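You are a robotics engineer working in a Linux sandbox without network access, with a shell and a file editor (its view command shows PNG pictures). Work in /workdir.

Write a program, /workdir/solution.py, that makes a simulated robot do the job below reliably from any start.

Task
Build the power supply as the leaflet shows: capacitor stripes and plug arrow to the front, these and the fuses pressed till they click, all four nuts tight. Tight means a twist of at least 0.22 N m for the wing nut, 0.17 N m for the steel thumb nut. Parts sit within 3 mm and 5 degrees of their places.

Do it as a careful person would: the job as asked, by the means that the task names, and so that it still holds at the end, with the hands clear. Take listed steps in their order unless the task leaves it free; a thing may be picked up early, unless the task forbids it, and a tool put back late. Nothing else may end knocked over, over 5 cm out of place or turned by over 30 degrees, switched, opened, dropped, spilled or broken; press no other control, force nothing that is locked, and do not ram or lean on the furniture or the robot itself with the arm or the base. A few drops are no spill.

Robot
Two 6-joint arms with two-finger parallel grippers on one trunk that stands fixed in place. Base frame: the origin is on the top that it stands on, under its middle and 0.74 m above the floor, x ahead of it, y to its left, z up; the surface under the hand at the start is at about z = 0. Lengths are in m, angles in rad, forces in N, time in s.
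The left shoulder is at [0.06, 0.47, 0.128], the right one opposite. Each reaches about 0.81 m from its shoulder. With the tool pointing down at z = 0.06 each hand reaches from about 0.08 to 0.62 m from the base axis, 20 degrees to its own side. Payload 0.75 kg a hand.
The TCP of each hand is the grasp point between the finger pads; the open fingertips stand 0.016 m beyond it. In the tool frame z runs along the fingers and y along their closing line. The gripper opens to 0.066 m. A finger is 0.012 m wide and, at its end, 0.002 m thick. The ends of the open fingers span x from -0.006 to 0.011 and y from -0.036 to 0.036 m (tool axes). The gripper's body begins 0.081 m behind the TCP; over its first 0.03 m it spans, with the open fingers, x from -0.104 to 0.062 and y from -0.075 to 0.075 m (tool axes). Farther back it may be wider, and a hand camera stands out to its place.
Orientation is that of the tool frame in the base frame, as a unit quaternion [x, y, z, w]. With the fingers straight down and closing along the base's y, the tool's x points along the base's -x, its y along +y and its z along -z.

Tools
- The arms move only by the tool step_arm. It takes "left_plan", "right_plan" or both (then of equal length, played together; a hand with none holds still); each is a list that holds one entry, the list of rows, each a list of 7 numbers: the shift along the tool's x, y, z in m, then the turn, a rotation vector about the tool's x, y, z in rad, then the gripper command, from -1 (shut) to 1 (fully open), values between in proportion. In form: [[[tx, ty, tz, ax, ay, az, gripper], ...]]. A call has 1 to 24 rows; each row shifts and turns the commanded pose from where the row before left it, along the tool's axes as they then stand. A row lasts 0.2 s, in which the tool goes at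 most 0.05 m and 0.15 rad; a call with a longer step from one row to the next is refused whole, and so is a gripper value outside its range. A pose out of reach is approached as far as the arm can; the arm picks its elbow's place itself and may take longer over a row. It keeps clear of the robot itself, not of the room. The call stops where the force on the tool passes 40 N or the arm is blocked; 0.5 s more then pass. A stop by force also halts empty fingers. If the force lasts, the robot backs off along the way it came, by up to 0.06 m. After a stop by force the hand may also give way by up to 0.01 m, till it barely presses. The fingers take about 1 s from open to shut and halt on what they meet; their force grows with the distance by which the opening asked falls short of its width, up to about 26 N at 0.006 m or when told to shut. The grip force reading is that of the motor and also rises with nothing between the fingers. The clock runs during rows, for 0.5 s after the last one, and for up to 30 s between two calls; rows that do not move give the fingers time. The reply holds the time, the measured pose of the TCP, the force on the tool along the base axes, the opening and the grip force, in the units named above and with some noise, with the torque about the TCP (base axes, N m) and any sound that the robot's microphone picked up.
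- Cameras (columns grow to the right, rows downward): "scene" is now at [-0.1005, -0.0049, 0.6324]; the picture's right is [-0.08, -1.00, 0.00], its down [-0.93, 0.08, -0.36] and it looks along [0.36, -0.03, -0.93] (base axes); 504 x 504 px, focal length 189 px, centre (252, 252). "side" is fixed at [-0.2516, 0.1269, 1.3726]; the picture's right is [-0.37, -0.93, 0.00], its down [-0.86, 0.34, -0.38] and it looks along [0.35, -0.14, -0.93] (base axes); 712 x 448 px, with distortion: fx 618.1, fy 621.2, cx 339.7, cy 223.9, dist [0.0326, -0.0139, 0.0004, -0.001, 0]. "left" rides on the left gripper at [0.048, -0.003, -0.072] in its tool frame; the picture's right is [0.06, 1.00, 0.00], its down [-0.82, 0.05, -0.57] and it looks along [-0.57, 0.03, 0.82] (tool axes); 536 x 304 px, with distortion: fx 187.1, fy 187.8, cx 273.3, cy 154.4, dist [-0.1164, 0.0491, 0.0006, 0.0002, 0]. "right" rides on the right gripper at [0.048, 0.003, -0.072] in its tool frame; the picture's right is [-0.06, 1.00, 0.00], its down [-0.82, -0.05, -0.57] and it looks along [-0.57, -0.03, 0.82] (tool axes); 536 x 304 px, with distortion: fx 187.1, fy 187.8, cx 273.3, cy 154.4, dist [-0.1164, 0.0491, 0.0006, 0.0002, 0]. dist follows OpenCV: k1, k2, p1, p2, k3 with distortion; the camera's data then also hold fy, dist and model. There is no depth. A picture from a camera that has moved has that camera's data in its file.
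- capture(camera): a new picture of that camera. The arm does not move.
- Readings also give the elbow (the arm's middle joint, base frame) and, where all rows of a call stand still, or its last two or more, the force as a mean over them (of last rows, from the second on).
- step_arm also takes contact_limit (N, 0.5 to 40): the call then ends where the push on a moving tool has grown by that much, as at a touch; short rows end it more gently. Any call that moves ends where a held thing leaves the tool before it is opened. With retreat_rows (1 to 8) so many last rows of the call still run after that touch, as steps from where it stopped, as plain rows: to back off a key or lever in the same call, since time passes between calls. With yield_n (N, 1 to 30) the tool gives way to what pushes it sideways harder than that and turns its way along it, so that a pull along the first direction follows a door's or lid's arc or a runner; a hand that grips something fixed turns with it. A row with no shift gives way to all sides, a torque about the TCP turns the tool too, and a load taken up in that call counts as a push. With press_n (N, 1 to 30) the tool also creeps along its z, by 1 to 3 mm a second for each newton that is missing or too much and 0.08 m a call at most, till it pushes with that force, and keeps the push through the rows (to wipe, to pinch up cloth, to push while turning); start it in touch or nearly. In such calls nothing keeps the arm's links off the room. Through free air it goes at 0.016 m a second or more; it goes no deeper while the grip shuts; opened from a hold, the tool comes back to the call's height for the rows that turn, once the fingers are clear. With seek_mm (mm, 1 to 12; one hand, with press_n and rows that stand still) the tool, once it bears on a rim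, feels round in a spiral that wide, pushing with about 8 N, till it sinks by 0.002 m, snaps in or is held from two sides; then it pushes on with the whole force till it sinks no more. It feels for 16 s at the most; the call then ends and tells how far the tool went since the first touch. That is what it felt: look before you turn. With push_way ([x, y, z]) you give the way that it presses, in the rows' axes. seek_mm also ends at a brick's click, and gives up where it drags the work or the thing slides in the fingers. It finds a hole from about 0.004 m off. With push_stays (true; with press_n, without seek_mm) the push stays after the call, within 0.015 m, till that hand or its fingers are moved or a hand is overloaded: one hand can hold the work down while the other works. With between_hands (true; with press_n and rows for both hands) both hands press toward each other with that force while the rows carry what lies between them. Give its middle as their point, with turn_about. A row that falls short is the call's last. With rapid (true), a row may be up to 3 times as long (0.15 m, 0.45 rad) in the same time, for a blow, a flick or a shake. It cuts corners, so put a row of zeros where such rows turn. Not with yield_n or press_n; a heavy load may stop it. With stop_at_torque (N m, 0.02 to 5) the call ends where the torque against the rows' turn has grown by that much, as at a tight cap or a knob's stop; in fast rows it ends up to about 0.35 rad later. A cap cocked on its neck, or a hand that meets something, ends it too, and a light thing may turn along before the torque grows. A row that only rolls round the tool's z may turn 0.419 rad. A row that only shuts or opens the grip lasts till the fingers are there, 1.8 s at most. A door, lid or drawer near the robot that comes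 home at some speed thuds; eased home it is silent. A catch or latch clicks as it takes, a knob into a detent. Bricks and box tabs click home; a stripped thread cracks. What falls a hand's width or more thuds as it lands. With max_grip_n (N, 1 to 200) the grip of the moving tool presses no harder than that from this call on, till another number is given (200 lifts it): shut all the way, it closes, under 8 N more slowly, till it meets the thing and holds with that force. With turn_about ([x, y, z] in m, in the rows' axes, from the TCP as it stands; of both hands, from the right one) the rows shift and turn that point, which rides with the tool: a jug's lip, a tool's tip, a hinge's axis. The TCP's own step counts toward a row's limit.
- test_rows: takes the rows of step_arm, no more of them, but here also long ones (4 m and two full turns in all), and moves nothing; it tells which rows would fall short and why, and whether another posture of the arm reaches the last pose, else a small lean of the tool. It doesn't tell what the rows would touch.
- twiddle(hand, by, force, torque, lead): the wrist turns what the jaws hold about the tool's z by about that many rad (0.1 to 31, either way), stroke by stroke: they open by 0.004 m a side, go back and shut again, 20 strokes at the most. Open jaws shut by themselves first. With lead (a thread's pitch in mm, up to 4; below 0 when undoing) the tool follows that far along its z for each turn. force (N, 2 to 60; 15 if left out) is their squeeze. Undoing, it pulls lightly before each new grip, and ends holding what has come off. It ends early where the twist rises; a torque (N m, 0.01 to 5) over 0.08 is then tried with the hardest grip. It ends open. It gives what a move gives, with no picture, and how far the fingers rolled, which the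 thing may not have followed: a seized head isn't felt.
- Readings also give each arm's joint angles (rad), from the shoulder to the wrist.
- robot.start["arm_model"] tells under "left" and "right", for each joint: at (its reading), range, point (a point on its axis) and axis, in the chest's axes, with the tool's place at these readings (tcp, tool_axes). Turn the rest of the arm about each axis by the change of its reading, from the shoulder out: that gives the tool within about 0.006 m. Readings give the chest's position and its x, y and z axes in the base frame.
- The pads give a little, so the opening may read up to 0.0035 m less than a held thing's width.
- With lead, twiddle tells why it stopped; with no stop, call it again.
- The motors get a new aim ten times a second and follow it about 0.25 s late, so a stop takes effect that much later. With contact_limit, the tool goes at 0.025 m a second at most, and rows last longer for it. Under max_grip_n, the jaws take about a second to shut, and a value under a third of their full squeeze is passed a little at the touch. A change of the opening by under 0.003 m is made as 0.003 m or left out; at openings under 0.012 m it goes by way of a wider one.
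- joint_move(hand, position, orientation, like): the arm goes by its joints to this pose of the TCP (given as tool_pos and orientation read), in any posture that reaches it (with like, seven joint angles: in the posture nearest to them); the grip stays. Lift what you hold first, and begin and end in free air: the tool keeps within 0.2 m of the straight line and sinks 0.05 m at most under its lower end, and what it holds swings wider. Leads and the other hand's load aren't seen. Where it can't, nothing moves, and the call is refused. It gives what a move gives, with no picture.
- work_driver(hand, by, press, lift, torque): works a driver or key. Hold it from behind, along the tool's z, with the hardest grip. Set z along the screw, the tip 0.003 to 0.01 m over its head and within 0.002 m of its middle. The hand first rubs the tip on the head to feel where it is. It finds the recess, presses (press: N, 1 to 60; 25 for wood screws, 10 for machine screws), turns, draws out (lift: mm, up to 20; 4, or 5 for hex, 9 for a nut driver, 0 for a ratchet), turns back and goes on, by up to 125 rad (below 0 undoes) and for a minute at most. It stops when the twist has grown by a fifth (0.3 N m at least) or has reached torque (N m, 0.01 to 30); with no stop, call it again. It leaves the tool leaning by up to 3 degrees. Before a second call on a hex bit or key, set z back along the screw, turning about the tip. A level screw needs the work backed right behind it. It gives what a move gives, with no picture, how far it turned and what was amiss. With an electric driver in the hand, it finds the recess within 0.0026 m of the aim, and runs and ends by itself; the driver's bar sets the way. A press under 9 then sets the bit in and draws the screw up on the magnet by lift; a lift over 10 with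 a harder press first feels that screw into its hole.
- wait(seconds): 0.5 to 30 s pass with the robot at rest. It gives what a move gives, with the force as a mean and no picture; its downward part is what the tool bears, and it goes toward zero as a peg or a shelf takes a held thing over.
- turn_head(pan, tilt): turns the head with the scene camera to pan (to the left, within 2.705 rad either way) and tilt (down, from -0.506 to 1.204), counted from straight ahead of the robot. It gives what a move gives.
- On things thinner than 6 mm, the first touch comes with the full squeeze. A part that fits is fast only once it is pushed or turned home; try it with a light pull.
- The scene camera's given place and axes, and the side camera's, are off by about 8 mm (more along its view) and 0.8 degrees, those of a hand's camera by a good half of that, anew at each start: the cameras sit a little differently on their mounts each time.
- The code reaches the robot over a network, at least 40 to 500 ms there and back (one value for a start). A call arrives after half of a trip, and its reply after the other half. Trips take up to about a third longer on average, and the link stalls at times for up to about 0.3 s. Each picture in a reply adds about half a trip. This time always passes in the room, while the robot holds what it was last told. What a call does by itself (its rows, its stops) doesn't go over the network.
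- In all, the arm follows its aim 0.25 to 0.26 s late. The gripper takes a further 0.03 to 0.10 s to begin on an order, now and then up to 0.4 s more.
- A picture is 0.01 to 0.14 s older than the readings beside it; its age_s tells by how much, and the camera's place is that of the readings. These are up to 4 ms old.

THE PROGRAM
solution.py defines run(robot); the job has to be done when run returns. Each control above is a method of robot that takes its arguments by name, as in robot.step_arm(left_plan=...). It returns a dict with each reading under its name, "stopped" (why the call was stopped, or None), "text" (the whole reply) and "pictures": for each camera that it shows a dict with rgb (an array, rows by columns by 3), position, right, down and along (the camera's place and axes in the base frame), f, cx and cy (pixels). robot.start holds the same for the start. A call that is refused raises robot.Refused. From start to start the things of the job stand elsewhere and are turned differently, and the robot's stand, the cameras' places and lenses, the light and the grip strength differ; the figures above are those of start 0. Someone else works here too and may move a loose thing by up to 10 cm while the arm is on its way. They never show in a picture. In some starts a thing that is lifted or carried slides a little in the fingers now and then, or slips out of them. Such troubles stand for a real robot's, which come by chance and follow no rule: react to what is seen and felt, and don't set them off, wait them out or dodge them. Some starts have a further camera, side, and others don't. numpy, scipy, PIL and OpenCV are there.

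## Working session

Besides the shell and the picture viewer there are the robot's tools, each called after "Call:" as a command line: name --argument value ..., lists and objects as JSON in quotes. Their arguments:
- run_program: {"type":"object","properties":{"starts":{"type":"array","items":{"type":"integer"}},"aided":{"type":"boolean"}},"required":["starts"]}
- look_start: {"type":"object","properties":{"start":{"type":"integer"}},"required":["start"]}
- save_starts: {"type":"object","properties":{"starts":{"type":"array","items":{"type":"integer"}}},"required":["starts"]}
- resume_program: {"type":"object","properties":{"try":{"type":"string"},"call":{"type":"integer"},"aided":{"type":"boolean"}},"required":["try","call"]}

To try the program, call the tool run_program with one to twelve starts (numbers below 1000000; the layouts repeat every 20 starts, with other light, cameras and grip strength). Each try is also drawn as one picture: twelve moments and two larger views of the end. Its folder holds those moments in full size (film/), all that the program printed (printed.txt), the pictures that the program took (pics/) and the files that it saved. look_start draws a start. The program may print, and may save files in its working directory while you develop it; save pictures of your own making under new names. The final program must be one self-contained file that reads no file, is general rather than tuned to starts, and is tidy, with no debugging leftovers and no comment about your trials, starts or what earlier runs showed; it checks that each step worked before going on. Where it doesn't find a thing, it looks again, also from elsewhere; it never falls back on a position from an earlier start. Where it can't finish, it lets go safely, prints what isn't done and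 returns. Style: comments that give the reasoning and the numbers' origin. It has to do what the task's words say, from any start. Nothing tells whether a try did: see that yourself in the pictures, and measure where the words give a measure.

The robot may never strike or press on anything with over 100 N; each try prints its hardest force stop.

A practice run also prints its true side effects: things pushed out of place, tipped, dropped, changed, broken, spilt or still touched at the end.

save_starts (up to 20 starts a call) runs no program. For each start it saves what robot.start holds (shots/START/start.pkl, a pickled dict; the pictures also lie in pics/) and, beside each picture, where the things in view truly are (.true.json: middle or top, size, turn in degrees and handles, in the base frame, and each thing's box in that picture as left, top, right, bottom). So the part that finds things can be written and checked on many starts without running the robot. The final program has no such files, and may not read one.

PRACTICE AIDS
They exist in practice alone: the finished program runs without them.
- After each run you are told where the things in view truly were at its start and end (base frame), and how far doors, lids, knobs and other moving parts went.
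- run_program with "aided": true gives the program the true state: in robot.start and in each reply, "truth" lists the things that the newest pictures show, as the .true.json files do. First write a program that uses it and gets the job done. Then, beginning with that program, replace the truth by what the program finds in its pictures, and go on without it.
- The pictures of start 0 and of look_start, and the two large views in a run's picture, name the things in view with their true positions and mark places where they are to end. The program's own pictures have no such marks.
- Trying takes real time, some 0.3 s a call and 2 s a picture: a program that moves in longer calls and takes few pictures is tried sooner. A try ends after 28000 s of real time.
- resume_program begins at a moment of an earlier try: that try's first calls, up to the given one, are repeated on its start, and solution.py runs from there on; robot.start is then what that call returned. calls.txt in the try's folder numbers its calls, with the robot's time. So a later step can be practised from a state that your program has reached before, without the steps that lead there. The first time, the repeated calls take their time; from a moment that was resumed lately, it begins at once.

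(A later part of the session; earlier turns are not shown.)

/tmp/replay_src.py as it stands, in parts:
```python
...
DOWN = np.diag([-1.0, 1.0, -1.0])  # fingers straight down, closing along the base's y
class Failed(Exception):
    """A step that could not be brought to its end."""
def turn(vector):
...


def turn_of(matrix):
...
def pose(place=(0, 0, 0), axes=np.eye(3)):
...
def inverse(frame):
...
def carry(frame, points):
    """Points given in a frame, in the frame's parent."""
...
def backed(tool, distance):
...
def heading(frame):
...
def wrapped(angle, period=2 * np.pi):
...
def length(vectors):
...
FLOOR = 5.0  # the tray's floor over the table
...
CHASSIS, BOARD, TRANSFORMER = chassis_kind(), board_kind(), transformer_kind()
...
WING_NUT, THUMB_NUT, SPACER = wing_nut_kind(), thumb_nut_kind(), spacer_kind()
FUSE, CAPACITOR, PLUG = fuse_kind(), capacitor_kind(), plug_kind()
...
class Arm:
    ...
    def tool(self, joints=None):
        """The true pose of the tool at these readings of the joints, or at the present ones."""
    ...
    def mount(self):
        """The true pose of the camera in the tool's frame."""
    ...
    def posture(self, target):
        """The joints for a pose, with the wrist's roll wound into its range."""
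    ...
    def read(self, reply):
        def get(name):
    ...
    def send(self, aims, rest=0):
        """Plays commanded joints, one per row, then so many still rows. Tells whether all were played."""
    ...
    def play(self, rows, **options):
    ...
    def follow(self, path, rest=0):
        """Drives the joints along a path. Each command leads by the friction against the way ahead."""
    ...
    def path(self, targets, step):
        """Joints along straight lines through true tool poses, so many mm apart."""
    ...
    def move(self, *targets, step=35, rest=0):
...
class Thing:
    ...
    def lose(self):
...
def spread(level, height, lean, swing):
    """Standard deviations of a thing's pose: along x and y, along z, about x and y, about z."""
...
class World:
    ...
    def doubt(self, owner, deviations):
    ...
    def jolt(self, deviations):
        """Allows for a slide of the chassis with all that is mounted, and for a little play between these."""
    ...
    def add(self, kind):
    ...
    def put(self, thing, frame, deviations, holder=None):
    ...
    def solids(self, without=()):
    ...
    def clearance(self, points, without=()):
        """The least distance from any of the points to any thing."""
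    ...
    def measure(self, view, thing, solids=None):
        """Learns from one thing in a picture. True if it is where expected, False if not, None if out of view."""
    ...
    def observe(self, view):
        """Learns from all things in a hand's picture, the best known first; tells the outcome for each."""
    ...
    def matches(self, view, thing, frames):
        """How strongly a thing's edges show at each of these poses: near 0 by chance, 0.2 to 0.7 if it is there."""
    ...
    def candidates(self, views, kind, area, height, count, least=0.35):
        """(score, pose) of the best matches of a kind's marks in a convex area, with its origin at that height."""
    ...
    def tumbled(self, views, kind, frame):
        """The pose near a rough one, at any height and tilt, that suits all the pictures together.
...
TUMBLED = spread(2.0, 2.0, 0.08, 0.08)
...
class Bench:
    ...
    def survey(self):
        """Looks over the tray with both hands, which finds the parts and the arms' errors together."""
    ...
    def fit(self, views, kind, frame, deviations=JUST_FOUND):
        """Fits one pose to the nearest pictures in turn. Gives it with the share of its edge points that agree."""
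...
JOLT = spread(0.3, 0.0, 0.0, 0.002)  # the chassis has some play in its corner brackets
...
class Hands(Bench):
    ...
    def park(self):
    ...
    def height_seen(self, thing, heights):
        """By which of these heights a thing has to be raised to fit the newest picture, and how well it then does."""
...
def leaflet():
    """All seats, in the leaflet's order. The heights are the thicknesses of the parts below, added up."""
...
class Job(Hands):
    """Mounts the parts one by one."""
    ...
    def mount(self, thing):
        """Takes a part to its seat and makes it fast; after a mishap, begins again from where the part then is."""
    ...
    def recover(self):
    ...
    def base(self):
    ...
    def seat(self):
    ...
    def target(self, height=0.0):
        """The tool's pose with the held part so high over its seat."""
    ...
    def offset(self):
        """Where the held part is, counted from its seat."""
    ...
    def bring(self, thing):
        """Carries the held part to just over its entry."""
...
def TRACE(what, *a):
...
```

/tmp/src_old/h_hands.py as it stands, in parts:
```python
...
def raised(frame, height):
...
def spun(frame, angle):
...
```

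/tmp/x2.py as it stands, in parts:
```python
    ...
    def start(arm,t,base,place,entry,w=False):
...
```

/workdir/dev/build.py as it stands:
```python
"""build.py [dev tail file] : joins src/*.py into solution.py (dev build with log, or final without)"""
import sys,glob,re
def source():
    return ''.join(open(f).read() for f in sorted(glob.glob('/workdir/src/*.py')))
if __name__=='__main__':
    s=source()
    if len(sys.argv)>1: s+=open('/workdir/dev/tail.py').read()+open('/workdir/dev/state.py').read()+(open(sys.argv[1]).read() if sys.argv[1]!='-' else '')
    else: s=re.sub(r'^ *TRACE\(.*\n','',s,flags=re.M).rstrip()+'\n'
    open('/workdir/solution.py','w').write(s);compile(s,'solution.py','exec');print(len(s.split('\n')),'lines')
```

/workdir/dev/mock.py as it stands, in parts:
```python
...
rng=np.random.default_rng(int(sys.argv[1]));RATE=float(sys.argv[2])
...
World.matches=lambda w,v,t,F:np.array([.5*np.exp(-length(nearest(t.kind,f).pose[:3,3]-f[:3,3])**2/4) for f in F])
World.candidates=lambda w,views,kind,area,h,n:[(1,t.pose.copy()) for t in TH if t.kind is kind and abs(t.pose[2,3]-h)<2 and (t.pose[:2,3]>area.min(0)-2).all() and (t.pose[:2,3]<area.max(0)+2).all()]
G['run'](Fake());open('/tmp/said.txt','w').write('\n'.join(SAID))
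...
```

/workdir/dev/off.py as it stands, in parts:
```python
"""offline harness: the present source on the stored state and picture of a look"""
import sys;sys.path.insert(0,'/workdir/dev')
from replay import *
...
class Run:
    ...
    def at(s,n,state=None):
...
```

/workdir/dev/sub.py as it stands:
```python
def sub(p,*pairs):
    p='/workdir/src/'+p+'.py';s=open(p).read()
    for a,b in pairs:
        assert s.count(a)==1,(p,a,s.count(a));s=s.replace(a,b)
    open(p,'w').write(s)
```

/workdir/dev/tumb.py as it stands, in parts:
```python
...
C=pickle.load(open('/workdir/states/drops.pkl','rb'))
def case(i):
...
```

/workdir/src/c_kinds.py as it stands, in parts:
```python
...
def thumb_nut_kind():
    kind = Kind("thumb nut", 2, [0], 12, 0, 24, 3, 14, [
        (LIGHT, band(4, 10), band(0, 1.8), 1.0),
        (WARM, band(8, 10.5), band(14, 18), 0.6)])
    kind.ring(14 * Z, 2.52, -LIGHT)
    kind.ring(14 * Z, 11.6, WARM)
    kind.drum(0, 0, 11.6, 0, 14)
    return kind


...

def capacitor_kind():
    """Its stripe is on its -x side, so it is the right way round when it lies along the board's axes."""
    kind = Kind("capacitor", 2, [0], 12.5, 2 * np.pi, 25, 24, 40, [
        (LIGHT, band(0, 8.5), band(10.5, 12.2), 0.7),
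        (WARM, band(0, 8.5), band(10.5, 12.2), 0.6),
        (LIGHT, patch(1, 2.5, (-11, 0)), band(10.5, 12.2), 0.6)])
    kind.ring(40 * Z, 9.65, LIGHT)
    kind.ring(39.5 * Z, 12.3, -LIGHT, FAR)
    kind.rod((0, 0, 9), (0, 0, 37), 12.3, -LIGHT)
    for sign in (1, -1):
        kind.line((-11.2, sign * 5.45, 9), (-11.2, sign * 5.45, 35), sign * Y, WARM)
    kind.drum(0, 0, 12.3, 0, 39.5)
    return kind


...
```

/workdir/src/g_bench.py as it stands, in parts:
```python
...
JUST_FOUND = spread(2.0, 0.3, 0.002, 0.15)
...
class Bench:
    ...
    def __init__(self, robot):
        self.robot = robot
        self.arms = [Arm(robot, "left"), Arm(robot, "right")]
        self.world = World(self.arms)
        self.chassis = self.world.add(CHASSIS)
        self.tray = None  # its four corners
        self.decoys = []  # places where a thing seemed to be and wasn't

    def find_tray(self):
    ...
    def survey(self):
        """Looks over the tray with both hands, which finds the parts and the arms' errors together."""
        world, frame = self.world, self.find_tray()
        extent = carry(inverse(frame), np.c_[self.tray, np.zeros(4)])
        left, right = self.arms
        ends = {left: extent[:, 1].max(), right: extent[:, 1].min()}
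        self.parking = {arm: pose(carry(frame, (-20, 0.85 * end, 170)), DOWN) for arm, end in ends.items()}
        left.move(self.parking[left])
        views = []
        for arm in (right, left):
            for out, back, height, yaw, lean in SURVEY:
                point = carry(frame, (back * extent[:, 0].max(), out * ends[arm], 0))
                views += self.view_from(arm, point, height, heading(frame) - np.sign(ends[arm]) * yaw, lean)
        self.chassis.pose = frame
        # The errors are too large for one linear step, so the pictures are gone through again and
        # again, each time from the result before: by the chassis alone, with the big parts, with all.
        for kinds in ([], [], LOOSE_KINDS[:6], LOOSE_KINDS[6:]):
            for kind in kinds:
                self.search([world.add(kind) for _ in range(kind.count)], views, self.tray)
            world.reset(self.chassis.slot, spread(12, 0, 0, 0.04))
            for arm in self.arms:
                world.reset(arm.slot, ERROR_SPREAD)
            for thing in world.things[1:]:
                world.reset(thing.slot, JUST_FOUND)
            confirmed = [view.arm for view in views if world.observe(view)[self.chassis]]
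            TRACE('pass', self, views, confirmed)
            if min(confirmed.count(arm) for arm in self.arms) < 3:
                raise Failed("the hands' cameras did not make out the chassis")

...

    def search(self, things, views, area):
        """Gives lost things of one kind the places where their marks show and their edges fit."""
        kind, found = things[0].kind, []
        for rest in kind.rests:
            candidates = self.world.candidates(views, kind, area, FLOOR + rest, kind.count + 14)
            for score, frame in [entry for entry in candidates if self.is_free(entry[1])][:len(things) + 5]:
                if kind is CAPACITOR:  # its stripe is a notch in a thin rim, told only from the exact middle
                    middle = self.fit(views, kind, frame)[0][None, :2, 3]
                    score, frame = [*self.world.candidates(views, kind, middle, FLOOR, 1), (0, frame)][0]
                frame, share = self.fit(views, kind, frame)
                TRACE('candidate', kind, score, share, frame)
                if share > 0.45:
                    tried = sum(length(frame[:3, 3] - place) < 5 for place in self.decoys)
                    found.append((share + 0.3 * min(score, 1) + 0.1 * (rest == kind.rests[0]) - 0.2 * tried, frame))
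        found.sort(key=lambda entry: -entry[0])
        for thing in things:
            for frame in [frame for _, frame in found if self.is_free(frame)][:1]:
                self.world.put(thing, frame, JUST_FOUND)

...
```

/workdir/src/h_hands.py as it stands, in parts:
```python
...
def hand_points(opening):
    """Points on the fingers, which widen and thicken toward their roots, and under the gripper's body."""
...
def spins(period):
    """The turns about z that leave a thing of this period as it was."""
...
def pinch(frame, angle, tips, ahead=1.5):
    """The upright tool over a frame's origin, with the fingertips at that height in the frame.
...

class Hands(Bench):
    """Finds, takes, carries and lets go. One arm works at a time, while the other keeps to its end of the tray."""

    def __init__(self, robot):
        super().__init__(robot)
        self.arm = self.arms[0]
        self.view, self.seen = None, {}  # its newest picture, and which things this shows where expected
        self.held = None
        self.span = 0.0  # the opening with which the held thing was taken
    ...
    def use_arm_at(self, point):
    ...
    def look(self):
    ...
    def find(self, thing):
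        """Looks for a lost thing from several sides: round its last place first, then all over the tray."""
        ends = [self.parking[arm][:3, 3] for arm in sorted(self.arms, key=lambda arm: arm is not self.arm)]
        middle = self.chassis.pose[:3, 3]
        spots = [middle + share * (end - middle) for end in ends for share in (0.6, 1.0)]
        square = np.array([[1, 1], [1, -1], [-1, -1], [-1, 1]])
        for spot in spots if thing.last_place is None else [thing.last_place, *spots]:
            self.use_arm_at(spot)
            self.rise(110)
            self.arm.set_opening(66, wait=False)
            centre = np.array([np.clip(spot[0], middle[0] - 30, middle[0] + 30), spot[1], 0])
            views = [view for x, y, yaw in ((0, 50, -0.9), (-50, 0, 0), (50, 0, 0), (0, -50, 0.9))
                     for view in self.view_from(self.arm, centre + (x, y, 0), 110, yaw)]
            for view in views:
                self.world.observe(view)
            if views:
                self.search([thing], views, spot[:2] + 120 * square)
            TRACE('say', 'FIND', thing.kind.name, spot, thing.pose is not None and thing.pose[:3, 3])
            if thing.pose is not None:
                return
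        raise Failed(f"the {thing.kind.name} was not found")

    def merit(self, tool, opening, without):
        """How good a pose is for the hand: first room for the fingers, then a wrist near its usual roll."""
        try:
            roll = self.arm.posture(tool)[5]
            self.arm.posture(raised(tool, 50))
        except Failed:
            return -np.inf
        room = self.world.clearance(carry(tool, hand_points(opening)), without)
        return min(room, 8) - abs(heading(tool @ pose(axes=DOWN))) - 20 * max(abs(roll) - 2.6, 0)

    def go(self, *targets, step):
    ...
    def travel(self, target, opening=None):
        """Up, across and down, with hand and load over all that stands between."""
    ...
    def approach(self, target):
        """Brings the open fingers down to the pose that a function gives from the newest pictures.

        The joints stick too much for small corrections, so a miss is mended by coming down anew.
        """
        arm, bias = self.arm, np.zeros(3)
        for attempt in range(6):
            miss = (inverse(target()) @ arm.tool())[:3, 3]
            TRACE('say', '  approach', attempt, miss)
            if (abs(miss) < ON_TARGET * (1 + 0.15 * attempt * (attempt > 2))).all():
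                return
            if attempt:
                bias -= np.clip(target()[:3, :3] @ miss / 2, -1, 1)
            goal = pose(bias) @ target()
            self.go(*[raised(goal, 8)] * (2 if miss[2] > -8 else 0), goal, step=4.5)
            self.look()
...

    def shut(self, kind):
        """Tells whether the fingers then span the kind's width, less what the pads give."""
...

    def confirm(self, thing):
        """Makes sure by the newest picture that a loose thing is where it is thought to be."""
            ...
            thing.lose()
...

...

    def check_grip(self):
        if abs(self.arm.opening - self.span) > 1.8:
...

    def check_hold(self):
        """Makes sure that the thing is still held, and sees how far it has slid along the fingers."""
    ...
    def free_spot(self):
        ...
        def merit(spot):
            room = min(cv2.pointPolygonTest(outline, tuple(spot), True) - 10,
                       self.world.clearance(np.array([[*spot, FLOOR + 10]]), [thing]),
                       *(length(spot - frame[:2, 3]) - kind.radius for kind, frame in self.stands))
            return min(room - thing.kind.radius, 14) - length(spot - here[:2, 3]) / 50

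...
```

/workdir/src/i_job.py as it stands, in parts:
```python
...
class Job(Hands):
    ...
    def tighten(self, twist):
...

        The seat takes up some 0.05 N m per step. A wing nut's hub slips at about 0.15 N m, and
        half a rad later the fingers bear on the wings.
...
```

```bash
cd /workdir && export OMP_NUM_THREADS=1 OPENBLAS_NUM_THREADS=1 && cat > dev/tumb2.py <<'E'
from tumb import *
def one(i):
    b,thing,V,T=case(i);kind=thing.kind;w=b.world;V=V[1:5] if len(V)>4 else V
    area=thing.last_place[:2]+120*np.array([[1,1],[1,-1],[-1,-1],[-1,1]])
    R=sorted((c for h in np.arange(0,42,3+kind.radius/12) for c in w.candidates(V,kind,area,FLOOR+h,6,0)),key=lambda c:-c[0]);done=[];out=[]
    for s,f in R:
        if w.clearance(carry(f,kind.solids[-1:,:3]))<0.7 or any(length(f[:2,3]-d)<kind.radius/4+6 for d in done):continue
        done.append(f[:2,3]);g=w.tumbled(V,kind,f);h,share=b.fit(V,kind,g,TUMBLED)
        if w.clearance(carry(h,kind.solids[-1:,:3]))>0.7:out.append((share,s,h))
        if len(done)==5:break
    out.sort(key=lambda o:-o[0])
    return f"{i} {kind.name} {T and (np.array(T['centre'])*1000,T['tilt'])} | "+' '.join(f"[{a:.2f} {s:.2f} {h[:3,3].round()} t{np.degrees(np.arccos(h[2,2])):.0f}]" for a,s,h in out[:2])
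from multiprocessing import Pool
I=sorted((i for i,c in enumerate(C) if c['kind'] in('wing nut','spacer','thumb nut','fuse','plug','capacitor')),key=lambda i:C[i]['kind'])
for l in Pool(2).map(one,I):print(re.sub(r'array|\.(?=[ ,\]])|(?<= ) +','',l))
E
sed -i '1i import re' dev/tumb2.py; time python3 dev/tumb2.py
```

```text
4 capacitor None | [0.00 0.43 [323 18 35] t15] [0.00 0.37 [ 327 -121 1] t5]
5 capacitor (([ 357, -138, 20]), 84) | [0.00 0.44 [ 317 -113 23] t19] [0.00 0.42 [ 309 -158 1] t18]
11 capacitor None | [0.13 0.55 [ 327 -155 21] t6] [0.00 0.59 [234 90 14] t7]
12 capacitor (([302, -78, 47]), 88) | [0.11 0.41 [318 -64 12] t23] [0.10 0.41 [325 -87 10] t21]
17 capacitor (([ 337, -173, 25]), 0) | [0.22 0.39 [ 329 -123 3] t2] [0.12 0.73 [ 285 -149 2] t4]
18 capacitor (([356, -48, 18]), 90) | [0.21 0.38 [ 300 -199 2] t12] [0.10 0.78 [ 278 -141 5] t1]
24 capacitor (([ 337, -173, 25]), 0) | [0.21 0.76 [ 328 -154 25] t8] [0.18 0.66 [ 324 -148 31] t10]
25 capacitor (([ 342, -177, 18]), 90) | [0.09 0.57 [ 293 -152 2] t10] [0.00 0.38 [321 17 35] t5]
41 capacitor None | [0.39 0.98 [ 208 -174 11] t3] [0.00 0.92 [ 213 -165 18] t5]
42 capacitor (([297, -75, 51]), 0) | [0.62 0.96 [294 -74 31] t0] [0.49 0.97 [ 199 -187 1] t1]
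58 capacitor (([ 337, -173, 25]), 0) | [0.28 0.63 [218 -90 29] t12] [0.18 0.73 [ 338 -146 24] t14]
59 capacitor (([ 296, -175, 18]), 90) | [0.08 0.34 [ 278 -113 6] t14] [0.00 0.35 [321 46 12] t12]
65 capacitor (([ 337, -173, 25]), 0) | [0.17 0.53 [ 328 -151 23] t7] [0.10 0.57 [ 315 -138 46] t7]
66 capacitor (([ 285, -140, 17]), 90) | [0.35 0.56 [ 231 -182 2] t2] [0.15 0.66 [ 280 -158 6] t12]
72 capacitor (([458, -36, 13]), 90) | [0.14 0.53 [215 63 32] t51] [0.08 0.52 [ 316 -155 51] t5]
73 capacitor None | [0.11 0.60 [ 276 -158 2] t17] [0.00 0.43 [ 260 -116 5] t8]
79 capacitor (([ 337, -173, 25]), 0) | [0.89 1.04 [ 332 -220 6] t1] [0.11 0.62 [ 331 -219 19] t3]
80 capacitor (([297, -76, 51]), 0) | [0.45 0.90 [296 -82 31] t0] [0.24 0.74 [ 320 -201 20] t16]
85 capacitor None | [0.22 0.65 [ 217 -112 54] t45] [0.00 0.76 [ 207 -128 22] t26]
86 capacitor (([ 328, -152, 25]), 0) | [0.78 1.03 [ 328 -149 5] t1] [0.22 0.50 [ 317 -153 25] t15]
2 fuse None | [0.31 0.57 [171 1 35] t45] [0.28 0.58 [323 90 19] t41]
3 fuse None | [0.72 0.87 [ 215 -171 6] t3] [0.32 0.72 [ 227 -130 29] t15]
9 fuse None | [0.57 0.56 [ 223 -115 26] t20] [0.45 0.54 [323 83 29] t37]
10 fuse None | [0.77 1.03 [ 181 -259 9] t7] [0.68 0.90 [ 202 -214 7] t7]
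16 fuse None | [0.42 0.54 [217 67 40] t15] [0.33 0.54 [329 87 17] t21]
22 fuse None | [0.67 0.89 [ 218 -182 7] t3] [0.57 0.91 [ 329 -177 33] t26]
23 fuse None | [0.77 0.88 [ 218 -183 7] t7] [0.70 0.79 [ 218 -179 12] t19]
39 fuse None | [0.55 0.55 [ 224 -117 23] t16] [0.51 0.59 [ 293 -141 18] t57]
40 fuse None | [0.40 0.80 [ 318 -174 37] t47] [0.20 0.58 [ 311 -147 15] t22]
56 fuse None | [0.64 0.51 [323 52 42] t15] [0.26 0.50 [324 62 41] t32]
57 fuse None | [0.27 0.54 [ 331 -171 37] t15] [0.25 0.74 [ 325 -205 48] t16]
63 fuse None | [0.57 0.66 [ 176 -103 23] t18] [0.49 0.85 [ 330 -173 32] t30]
64 fuse None | [0.42 0.69 [195 44 44] t30] [0.37 0.87 [ 329 -173 36] t25]
70 fuse None | [0.64 0.75 [ 281 -240 7] t17] [0.28 0.77 [ 320 -179 35] t24]
71 fuse None | [0.49 0.61 [ 320 -177 25] t35] [0.34 0.81 [ 320 -177 32] t21]
77 fuse None | [0.44 0.62 [182 -49 27] t79] [0.43 0.61 [183 -3 27] t23]
78 fuse None | [0.80 0.94 [ 204 -251 7] t6] [0.38 0.89 [ 323 -184 32] t18]
84 fuse None | [0.55 0.60 [ 215 -147 30] t36] [0.40 0.98 [ 324 -173 34] t16]
6 plug None | [0.97 0.87 [ 216 -219 5] t1] [0.35 0.58 [ 181 -262 34] t29]
13 plug None | [0.96 0.89 [ 219 -147 5] t1] [0.33 0.63 [264 53 44] t46]
19 plug None | [0.96 0.90 [ 222 -170 5] t1] [0.35 0.53 [ 282 -117 18] t29]
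26 plug None | [0.96 0.90 [ 222 -288 6] t1] [0.19 0.69 [270 -87 11] t18]
43 plug None | [0.96 0.95 [ 214 -231 5] t1] [0.51 0.60 [ 176 -270 17] t53]
60 plug None | [0.97 0.99 [ 232 -295 6] t1] [0.32 0.58 [ 262 -125 29] t63]
67 plug None | [0.96 0.88 [ 221 -256 6] t1] [0.22 0.60 [ 188 -305 47] t13]
74 plug None | [0.95 0.88 [ 212 -217 5] t1] [0.34 0.50 [ 178 -266 30] t29]
81 plug None | [0.96 0.90 [ 215 -220 5] t1] [0.25 0.61 [ 178 -265 31] t23]
87 plug None | [0.95 0.97 [ 216 -286 5] t1] [0.36 0.66 [194 -85 29] t24]
32 spacer (([ 233, -164, 12]), 0) | [0.94 1.26 [ 233 -164 5] t1] [0.18 0.59 [ 270 -214 27] t18]
33 spacer (([297, -18, 21]), 180) | [0.37 0.43 [297 -18 14] t2] [0.25 0.42 [298 66 26] t32]
34 spacer (([220, -51, 21]), 0) | [0.46 0.39 [304 125 33] t18] [0.40 0.49 [301 -17 13] t10]
35 spacer (([ 309, -125, 21]), 0) | [0.93 1.06 [ 234 -164 7] t2] [0.73 0.93 [ 310 -125 13] t1]
49 spacer (([ 251, -164, 11]), 90) | [0.42 0.77 [ 324 -222 25] t6] [0.27 0.89 [ 184 -205 52] t36]
50 spacer (([319, -2, 21]), 0) | [0.43 0.62 [ 206 -115 14] t13] [0.37 0.71 [226 -90 41] t28]
51 spacer (([ 232, -157, 12]), 0) | [0.93 1.59 [ 232 -157 5] t2] [0.47 0.75 [ 224 -207 29] t18]
52 spacer (([ 267, -172, 11]), 90) | [0.90 1.58 [ 232 -157 6] t1] [0.39 0.68 [ 195 -216 23] t7]
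0 thumb nut (([210, -42, 37]), 180) | [0.22 0.75 [198 108 55] t81] [0.19 0.71 [204 118 32] t35]
1 thumb nut (([ 229, -140, 16]), 90) | [0.49 0.49 [ 182 -261 7] t22] [0.23 0.39 [ 195 -255 35] t15]
7 thumb nut (([212, -26, 37]), 0) | [0.32 0.81 [295 111 47] t44] [0.20 0.77 [206 119 30] t39]
8 thumb nut (([ 319, -107, 42]), 0) | [0.72 0.59 [ 321 -105 35] t1] [0.58 0.37 [214 -26 32] t1]
14 thumb nut (([199, -90, 36]), 15) | [0.69 0.48 [203 -92 29] t14] [0.53 0.40 [302 33 49] t22]
15 thumb nut (([ 277, -149, 12]), 0) | [0.97 1.14 [ 283 -152 5] t1] [0.00 0.50 [207 -54 50] t33]
20 thumb nut (([223, -33, 41]), 90) | [0.24 0.76 [192 95 49] t12] [0.20 0.82 [197 113 37] t51]
21 thumb nut (([ 289, -156, 12]), 180) | [0.80 0.86 [ 296 -156 1] t1] [0.51 0.45 [ 203 -228 39] t24]
37 thumb nut (([ 189, -206, 12]), 0) | [0.97 1.12 [ 186 -205 5] t2] [0.22 0.57 [265 -87 16] t23]
38 thumb nut (([ 306, -148, 12]), 180) | [0.80 1.06 [ 303 -147 1] t0] [0.62 1.10 [ 194 -198 17] t4]
54 thumb nut (([ 199, -114, 36]), 14) | [0.73 0.59 [ 209 -110 30] t12] [0.35 0.47 [ 282 -105 17] t2]
55 thumb nut (([ 273, -135, 16]), 52) | [0.40 0.48 [209 -63 43] t37] [0.00 0.48 [207 -48 50] t30]
61 thumb nut (([ 185, -173, 12]), 0) | [0.72 0.83 [ 218 -203 1] t2] [0.31 0.46 [274 -87 17] t11]
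62 thumb nut (([ 268, -163, 12]), 180) | [0.77 0.84 [ 274 -159 2] t3] [0.67 0.88 [ 219 -201 5] t2]
68 thumb nut (([203, -96, 36]), 38) | [0.36 0.60 [ 264 -110 19] t19] [0.35 0.41 [197 -95 29] t6]
69 thumb nut (([ 271, -165, 12]), 180) | [0.79 1.06 [ 268 -165 1] t2] [0.22 0.42 [ 182 -249 25] t24]
75 thumb nut (([203, -86, 36]), 29) | [0.46 0.61 [ 266 -116 18] t19] [0.28 0.58 [ 182 -167 18] t10]
76 thumb nut (([ 319, -107, 42]), 0) | [0.70 0.51 [ 318 -114 34] t1] [0.43 0.46 [ 196 -234 37] t26]
82 thumb nut (([ 213, -157, 16]), 90) | [0.50 0.48 [ 185 -261 7] t22] [0.28 0.47 [271 -87 17] t10]
83 thumb nut (([ 176, -177, 12]), 180) | [0.93 1.09 [ 177 -174 2] t0] [0.53 0.45 [ 185 -265 -0] t22]
27 wing nut (([261, 180, 14]), 0) | [0.80 1.10 [262 180 5] t1] [0.24 0.86 [214 206 36] t36]
28 wing nut (([301, 70, 23]), 0) | [0.81 0.86 [262 180 8] t8] [0.14 0.66 [254 63 35] t15]
44 wing nut (([262, 175, 14]), 0) | [0.84 0.95 [262 174 6] t2] [0.27 0.89 [215 214 24] t23]
45 wing nut (([298, 82, 23]), 0) | [0.80 1.05 [262 173 8] t5] [0.28 0.74 [255 69 39] t11]
real	4m5.070s
user	7m40.305s
sys	0m2.666s
```

```bash
cd /workdir && export OMP_NUM_THREADS=1 OPENBLAS_NUM_THREADS=1 && cat > /tmp/e.py <<'E'
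import sys;sys.path.insert(0,'/workdir/dev')
from sub import sub
s=open('/workdir/src/g_bench.py').read()
old=s[s.index('    def search(self, things'):]
sub('g_bench',(old,'''    def upright_guesses(self, views, kind, area):
        """(bonus, pose, its deviations) where a kind's marks show on a holder or the floor, and no known thing is."""
        column = np.arange(-6, 30, 3)[:, None] * Z
        for rest in kind.rests:
            yield from [(0.3 * min(score, 1) + 0.1 * (rest == kind.rests[0]), frame, JUST_FOUND)
                        for score, frame in self.world.candidates(views, kind, area, FLOOR + rest, kind.count + 14)
                        if self.world.clearance(frame[:3, 3] + column) > 2][:kind.count + 5]

    def tumbled_guesses(self, views, kind, area):
        """The same for a thing that has fallen, and may lie aslant on top of others."""
        def is_free(frame):
            return self.world.clearance(carry(frame, kind.solids[-1:, :3])) > 0.7

        rough = [entry for height in np.arange(0, CAPACITOR.top, 3 + kind.radius / 12)
                 for entry in self.world.candidates(views, kind, area, FLOOR + height, 6, 0.15) if is_free(entry[1])]
        places = []
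        for score, frame in sorted(rough, key=lambda entry: -entry[0]):
            if len(places) < 4 and all(length(frame[:2, 3] - place) > 6 + kind.radius / 4 for place in places):
                places.append(frame[:2, 3])
                frame = self.world.tumbled(views, kind, frame)
                if is_free(frame):
                    yield 0.3 * min(score, 1) - 0.1, frame, TUMBLED

    def search(self, things, views, guesses):
        """Gives lost things of one kind the guesses at which their edges fit best."""
        kind, found = things[0].kind, []
        for bonus, frame, deviations in guesses:
            if kind is CAPACITOR:  # its stripe is a notch in a thin rim, told only from the exact middle
                middle = self.fit(views, kind, frame, deviations)[0][:3, 3]
                frame = [*self.world.candidates(views, kind, middle[None, :2], middle[2], 1), (0, frame)][0][1]
            frame, share = self.fit(views, kind, frame, deviations)
            TRACE('candidate', kind, bonus, share, frame)
            # With height and tilt free, edges that belong to other things can make up two thirds.
            least = max(0.45 + 0.1 * self.misses(frame), 0.68 * (deviations is TUMBLED))
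            if share > least and frame[2, 3] > FLOOR - 2:
                found.append((share + bonus - 0.2 * self.misses(frame), frame, deviations))
        for thing in things:
            if found:
                self.world.put(thing, *max(found, key=lambda entry: entry[0])[1:])
                found = [entry for entry in found if length(entry[1][:2, 3] - thing.pose[:2, 3]) > kind.radius]

    def misses(self, frame):
        """How often a thing has seemed to be at this place and wasn't."""
        return sum(length(frame[:3, 3] - place) < 5 for place in self.decoys)
'''),
('''                self.search([world.add(kind) for _ in range(kind.count)], views, self.tray)
''','''                things = [world.add(kind) for _ in range(kind.count)]
                self.search(things, views, self.upright_guesses(views, kind, self.tray))
'''),
("        self.decoys = []  # places where a thing seemed to be and wasn't\n","        self.decoys = []\n"))
s=open('/workdir/src/h_hands.py').read()
old=s[s.index('    def confirm(self'):s.index('    def check_grip')]
sub('h_hands',(old,'''    def write_off(self, thing, reason):
        """Notes that a loose thing has to be looked for anew, and rather somewhere else."""
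        if not thing.mounted:
            self.decoys.append(thing.pose[:3, 3])
            thing.lose()
        raise Failed(reason)

    def confirm(self, thing):
        """Makes sure by the newest picture that a loose thing is where it is thought to be.

        In dim light a part that is there may score 0.2, so less is asked where a search has found it again.
        """
        score = self.world.matches(self.view, thing, [thing.pose])[0]
        TRACE('say', '  confirm', self.seen[thing], score)
        if not (self.seen[thing] or thing.mounted or score > 0.25 - 0.12 * self.misses(thing.pose)):
            self.write_off(thing, f"the {thing.kind.name} is no longer where it was")

    def best_grip(self, thing, goal):
        """The grip that leaves most room for the hand, at the thing's goal too. It leans only where it has to."""
        kind = thing.kind
        # Off its holder, the tips just touch what the thing lies on.
        bottom = thing.pose[:3, 3] - kind.rests[-1] * Z
        ground = bottom[2] if self.world.clearance([bottom - Z], [thing]) < 0 else FLOOR
        tips = max(kind.tips, ground - 1 - thing.pose[2, 3])

        def merit(grip):
            there = [self.merit(grip.on(spun(goal, spin)), kind.width + 6, [thing])
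                     for spin in spins(kind.period)] if kind.period else [0]
            return max(there) + self.merit(grip.on(thing.pose), grip.opening, [thing])

        ways = (Y, -Y, X, -X) if kind is FUSE else (Y, -Y)  # the pads have to stay flat on the thing
        for leans in [[0 * Z], *(np.multiply(ways, size) for size in (0.1, 0.2, 0.3))]:
            grip = max((Grip(kind, tips, spin, lean) for spin in spins(kind.period and np.pi) for lean in leans), key=merit)
            if merit(grip) > -np.inf:
                TRACE('say', '  grip', grip.spin, grip.lean, merit(grip), self.arm.posture(grip.on(thing.pose))[2])
                return grip
        self.write_off(thing, f"the {kind.name} is out of reach")

    def pick(self, thing, goal):
        self.use_arm_at(thing.pose[:3, 3])
        arm, kind, world = self.arm, thing.kind, self.world
        grip = self.best_grip(thing, goal)
        self.travel(backed(grip.on(thing.pose), kind.top - grip.tips + 20), grip.opening)
        self.look()
        self.confirm(thing)
        self.approach(lambda: grip.on(thing.pose))
        self.confirm(thing)
        if not self.shut(kind):
            self.write_off(thing, f"the fingers missed the {kind.name}")
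        if (kind is SPACER or len(kind.rests) > 1) and thing.last_place is None:
            self.stands.append((kind, thing.pose))

        # The fingers centre what they take, and square it if it has flat sides; a picture tells the rest.
        held = inverse(arm.tool()) @ grip.alike(thing.pose)
        held[1, 3] = 0
        squared = kind in (BOARD, PLUG, FUSE)
        if squared:
            held = spun(held, wrapped(heading(held), np.pi))
        tilt = max(0.005, *np.sqrt(np.diag(world.cov)[thing.slot][3:5]))
        world.put(thing, held, np.array([0.5, 0.2, 0.1, tilt, tilt, 0.01 if squared else 0.07]), arm)
        self.held, thing.mounted = thing, False
        self.look()
        world.measure(self.view, thing)
        TRACE('say', '  taken', self.span, held[:3, 3], thing.pose[:3, 3])
        arm.push = -3.0 if kind is TRANSFORMER else 0.0  # its weight
        self.go(raised(arm.tool(), 25), step=4)
        self.check_hold()
        world.doubt(thing, spread(0.1, 0.2, 0.004, 0.005))
        world.measure(self.view, thing)
        TRACE('say', '  lifted', arm.opening, thing.pose[:3, 3], turn_of(held[:3, :3].T @ thing.pose[:3, :3]) * 57.3)

'''),
('''                self.search([thing], views, spot[:2] + 120 * square)
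''','''                where = views, thing.kind, spot[:2] + 120 * square
                self.search([thing], views, [*self.upright_guesses(*where), *self.tumbled_guesses(*where)])
'''),
("thing.pose is not None and thing.pose[:3, 3])","thing.pose is not None and (thing.pose[:3, 3], turn_of(thing.pose[:3, :3]) * 57.3))"),
('''class Hands(Bench):''','''class Grip:
    """A way to take a thing: how deep, how far round its axis, and how far leaning about the pads' middle."""

    def __init__(self, kind, tips, spin, lean):
        self.kind, self.tips, self.spin, self.lean = kind, tips, spin, lean
        self.opening = min(kind.width + 14, 66)

    def on(self, frame):
        """The tool's pose on a thing with this pose."""
        ahead = 0.7 if self.kind in (WING_NUT, THUMB_NUT) else 1.5  # a nut has to turn about the wrist's axis
        return spun(frame, self.spin) @ pose((self.tips + 4.5) * Z, turn(self.lean)) @ pinch(pose(), 0, -4.5, ahead)

    def alike(self, frame):
        """Of the poses in which the thing looks the same as in this one, the one that is square to the tool."""
        return frame if self.kind.period > np.pi else spun(frame, self.spin) @ pose(axes=turn(self.lean * X))


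class Hands(Bench):'''),
('''            roll = self.arm.posture(tool)[5]
            self.arm.posture(raised(tool, 50))
        except Failed:
            return -np.inf
        room = self.world.clearance(carry(tool, hand_points(opening)), without)
        return min(room, 8) - abs(heading(tool @ pose(axes=DOWN))) - 20 * max(abs(roll) - 2.6, 0)
''','''            elbow, roll = self.arm.posture(tool)[[2, 5]]
            self.arm.posture(raised(tool, 50))
        except Failed:
            return -np.inf
        if elbow > 2.6:  # from 2.65 on, the robot holds the hand back from its own shoulder
            return -np.inf
        points = carry(tool, hand_points(opening))
        room = min(self.world.clearance(points, without), 8) - max(FLOOR - 1.5 - points[:, 2].min(), 0)
        return room - abs(heading(tool @ pose(axes=DOWN))) - 20 * max(abs(roll) - 2.6, 0)
'''),
('[raised(goal, 8)]','[backed(goal, 8)]'),
('''            room = min(cv2.pointPolygonTest(outline, tuple(spot), True) - 10,
''','''            room = min(cv2.pointPolygonTest(outline, tuple(spot), True) - 10,
                       length(spot - self.arm.points[1, :2]) - 190,  # nearer the shoulder, the elbow is at its end
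'''))
E
python3 /tmp/e.py; cat > /tmp/l.py <<'E'
import sys,re,glob;sys.path.insert(0,'/workdir/dev')
from off import *
def one(run):
    R=Run(run);out=[]
    for l in open(f'/workdir/runs/{run}/said.txt'):
        m=re.search(r'===== (.*)',l)
        if m:k=m.group(1)
        m=re.match(r'\[(\d+) .*   left ',l)
        if m and int(m.group(1)) in R.S:
            b,v=R.at(int(m.group(1)));b.world.observe(v);t=min((t for t in b.world.things if t.kind.name==k and t.pose is not None),key=lambda t:length(t.pose[:2,3]-v.arm.tool()[:2,3]))
            H=np.arange(-2,25.);s=b.world.matches(v,t,[raised(t.pose,h) for h in H]);out.append((k,s[H<3].max(),s[H>3].max(),H[H>3][s[H>3].argmax()]))
    return out
from multiprocessing import Pool
O=sum(Pool(2).map(one,[f'015_start{i}' for i in range(6,18)]),[])
for k in dict.fromkeys(o[0] for o in O):
    A=np.array([o[1:] for o in O if o[0]==k]);print(k,len(A),'at seat',np.percentile(A[:,0],[0,50]),'above',np.percentile(A[:,1],[50,100]),'diff min',(A[:,0]-A[:,1]).min())
E
python3 /tmp/l.py
```

```text
pad 24 at seat [0.26 0.42] above [0.16 0.22] diff min 0.08941389620304108
transformer 24 at seat [0.39 0.47] above [0.23 0.31] diff min 0.16350430250167847
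clamp disc 24 at seat [0.3  0.41] above [0.34 0.4 ] diff min -0.07822984457015991
spacer 48 at seat [0.11 0.25] above [0.09 0.22] diff min 0.02443952113389969
board 11 at seat [0.48 0.52] above [0.32 0.36] diff min 0.16094627976417542
fuse 23 at seat [0.33 0.4 ] above [0.34 0.43] diff min -0.031390994787216187
capacitor 22 at seat [0.45 0.51] above [0.34 0.38] diff min 0.13066208362579346
plug 11 at seat [0.37 0.45] above [0.17 0.25] diff min 0.22546537220478058
```

```bash
cd /workdir && export OMP_NUM_THREADS=1 OPENBLAS_NUM_THREADS=1 && cat > /tmp/e.py <<'E'
import sys;sys.path.insert(0,'/workdir/dev')
from sub import sub
sub('h_hands',('if (kind is SPACER or len(kind.rests) > 1) and thing.last_place is None:','if kind is SPACER or len(kind.rests) > 1:'),
('return [frame for kind, frame in self.stands if kind is BOARD][-1]','return next(frame for kind, frame in self.stands if kind is BOARD)'))
sub('i_job',('''        seen = self.seen[self.base()]
        self.go(self.target(entry + 4), step=3)
        self.check_hold()
        seen = seen, self.seen[self.base()]
        TRACE('say', '  over', seen, self.offset())
''','''        if self.seen[self.base()] is False and thing.kind is not BOARD:  # the board hides what is under it
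            self.world.jolt(12 * JOLT)  # something may have pushed the chassis
            self.look()
            TRACE('say', '  BASE NOT SEEN', self.seen[self.base()])
        self.go(self.target(entry + 4), step=3)
        self.check_hold()
        TRACE('say', '  over', self.seen[self.base()], self.offset())
'''),
('''        """Lets go of the part at its seat, and looks that it stays."""''','''        """Lets go of the part at its seat, and looks that it has neither jammed nor come up with the fingers."""'''),
('''        seen = self.seen.get(thing)
        TRACE('say', '  left', seen, self.height_seen(thing, np.arange(-2, 2.1)), (inverse(self.seat()) @ thing.pose)[:3, 3])
''','''        frames = [raised(thing.pose, rise) for rise in np.arange(-2, self.seats[0].entry + 3)]
        scores = self.world.matches(self.view, thing, frames)
        TRACE('say', '  left', self.seen.get(thing), scores[:5].max(), scores[5:].max(), (inverse(self.seat()) @ thing.pose)[:3, 3])
        if scores[5:].max() > scores[:5].max() + 0.2:  # by chance, a wrong height leads by 0.1 at the most
            thing.pose = frames[scores.argmax()]
            raise Failed(f"the {thing.kind.name} did not stay down")
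'''))
E
python3 /tmp/e.py; cat > dev/exp_drop2.py <<'E'

def drop(job, bring, thing, share):
    """carries the held thing toward its seat and lets it fall on the way"""
    arm = job.arm; move = arm.move
    def cut(*targets, step=35, rest=0):
        if step != 25: return move(*targets, step=step, rest=rest)
        path = arm.path(targets, step); k = min(int(share * len(path)) + 1, len(path)); play = arm.play
        def opened(rows):
            rows = rows + [[0, 0, 0, 0, 0, 0, -1] for _ in range(max(k + 2 - len(path), 0))]
            arm.grip = min((arm.opening + 4) / 33 - 1, 1)
            for r in rows[-3:]: r[6] = arm.grip
            return play(rows)
        arm.play = opened
        try: arm.follow(path[:k + 2])
        finally: del arm.play
        arm.send([], rest=2); arm.grip = -1.0
        raise Failed('dropped on purpose')
    arm.move = cut
    try: bring(thing)
    finally: del arm.move
def experiment(robot):
    seed = int(abs(robot.start['left_contact_force'][2] * 1000 + robot.start['pictures']['scene']['rgb'].sum())); rng = np.random.default_rng(seed)
    job = Job(robot); job.survey(); S = leaflet(); bring = job.bring
    if rng.random() < 0.33: plan = [(0, 1), (1, 1), (2, 2), (3, 1), (4, 1)]
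    else: plan = [(8, 0), (9, 0), (10, 0), (11, 0), (12, 3), (16, 0)]
    for i, falls in plan:
        job.seats = [S[i]]; free = [t for t in job.world.things if t.kind is S[i].kind and not t.mounted]
        thing = min(free, key=lambda t: t.pose[1, 3]) if i == 16 else free[0]
        shares = [rng.uniform(0.35, 0.8), rng.uniform(0.3, 0.9), rng.uniform(0.5, 1.05)][:falls]
        job.bring = lambda t: drop(job, bring, t, shares.pop(0)) if shares else bring(t)
        try: job.mount(thing)
        except Failed as e:
            TRACE('say', 'STOPPED', traceback.format_exc()); print('STOPPED', e); break
    job.recover(); job.park()
E
sed -i 's/^World.candidates=lambda w,views,kind,area,h,n:/World.tumbled=lambda w,v,k,f:f\nWorld.candidates=lambda w,views,kind,area,h,n,l=0:/' dev/mock.py; (python3 dev/mock.py 1 0.15 | tail -12) & (python3 dev/mock.py 2 0.3 | tail -22 >/tmp/m2); wait; cat /tmp/m2; grep "  grip" /tmp/said.txt | tail -12
```

```text
Trying again: the hand was stopped on its way (left)
Trying again: the clamp disc is no longer where it was
Trying again: the wing nut slipped
Trying again: the spacer is no longer where it was
Trying again: the fuse slipped
Trying again: the plug is no longer where it was
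The power supply is built.
end 765 1299.800000000084 22
Trying again: the hand was stopped on its way (left)
Trying again: the hand was stopped on its way (left)
Trying again: the hand was stopped on its way (left)
Trying again: the spacer is no longer where it was
Trying again: the spacer is no longer where it was
Trying again: the spacer is no longer where it was
Trying again: the spacer is no longer where it was
Trying again: the hand was stopped on its way (left)
Trying again: the spacer is no longer where it was
Trying again: the thumb nut is no longer where it was
Trying again: the fuse did not click
Trying again: the fuse did not click
Trying again: the hand was stopped on its way (left)
The power supply is built.
end 886 1487.000000000112 24
[542 904s]   grip 0.0 [0. 0. 0.] 16.0 2.27
[562 935s]   grip 0.0 [0. 0. 0.] 8.0 2.34
[623 1052s]   grip 0.0 [0. 0. 0.] 8.0 2.16
[636 1075s]   grip 5.5 [0. 0. 0.] 7.21 2.09
[694 1191s]   grip 0.0 [0. 0. 0.] 5.36 2.51
[713 1220s]   grip 3.14 [-0.2 -0.  -0. ] 5.96 2.6
[751 1284s]   grip 0.0 [0. 0. 0.] -4.41 1.65
[786 1336s]   grip 0.0 [0. 0. 0.] -4.3 1.66
[806 1361s]   grip 0.0 [0. 0. 0.] 15.39 1.79
[826 1392s]   grip 0.0 [0. 0. 0.] 13.96 1.95
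[846 1421s]   grip 0.0 [0. 0. 0.] 10.74 2.53
[864 1451s]   grip 0.0 [0. 0. 0.] 10.74 2.53
```

```bash
cd /workdir && python3 dev/build.py dev/exp_drop2.py
```

```text
1877 lines
```

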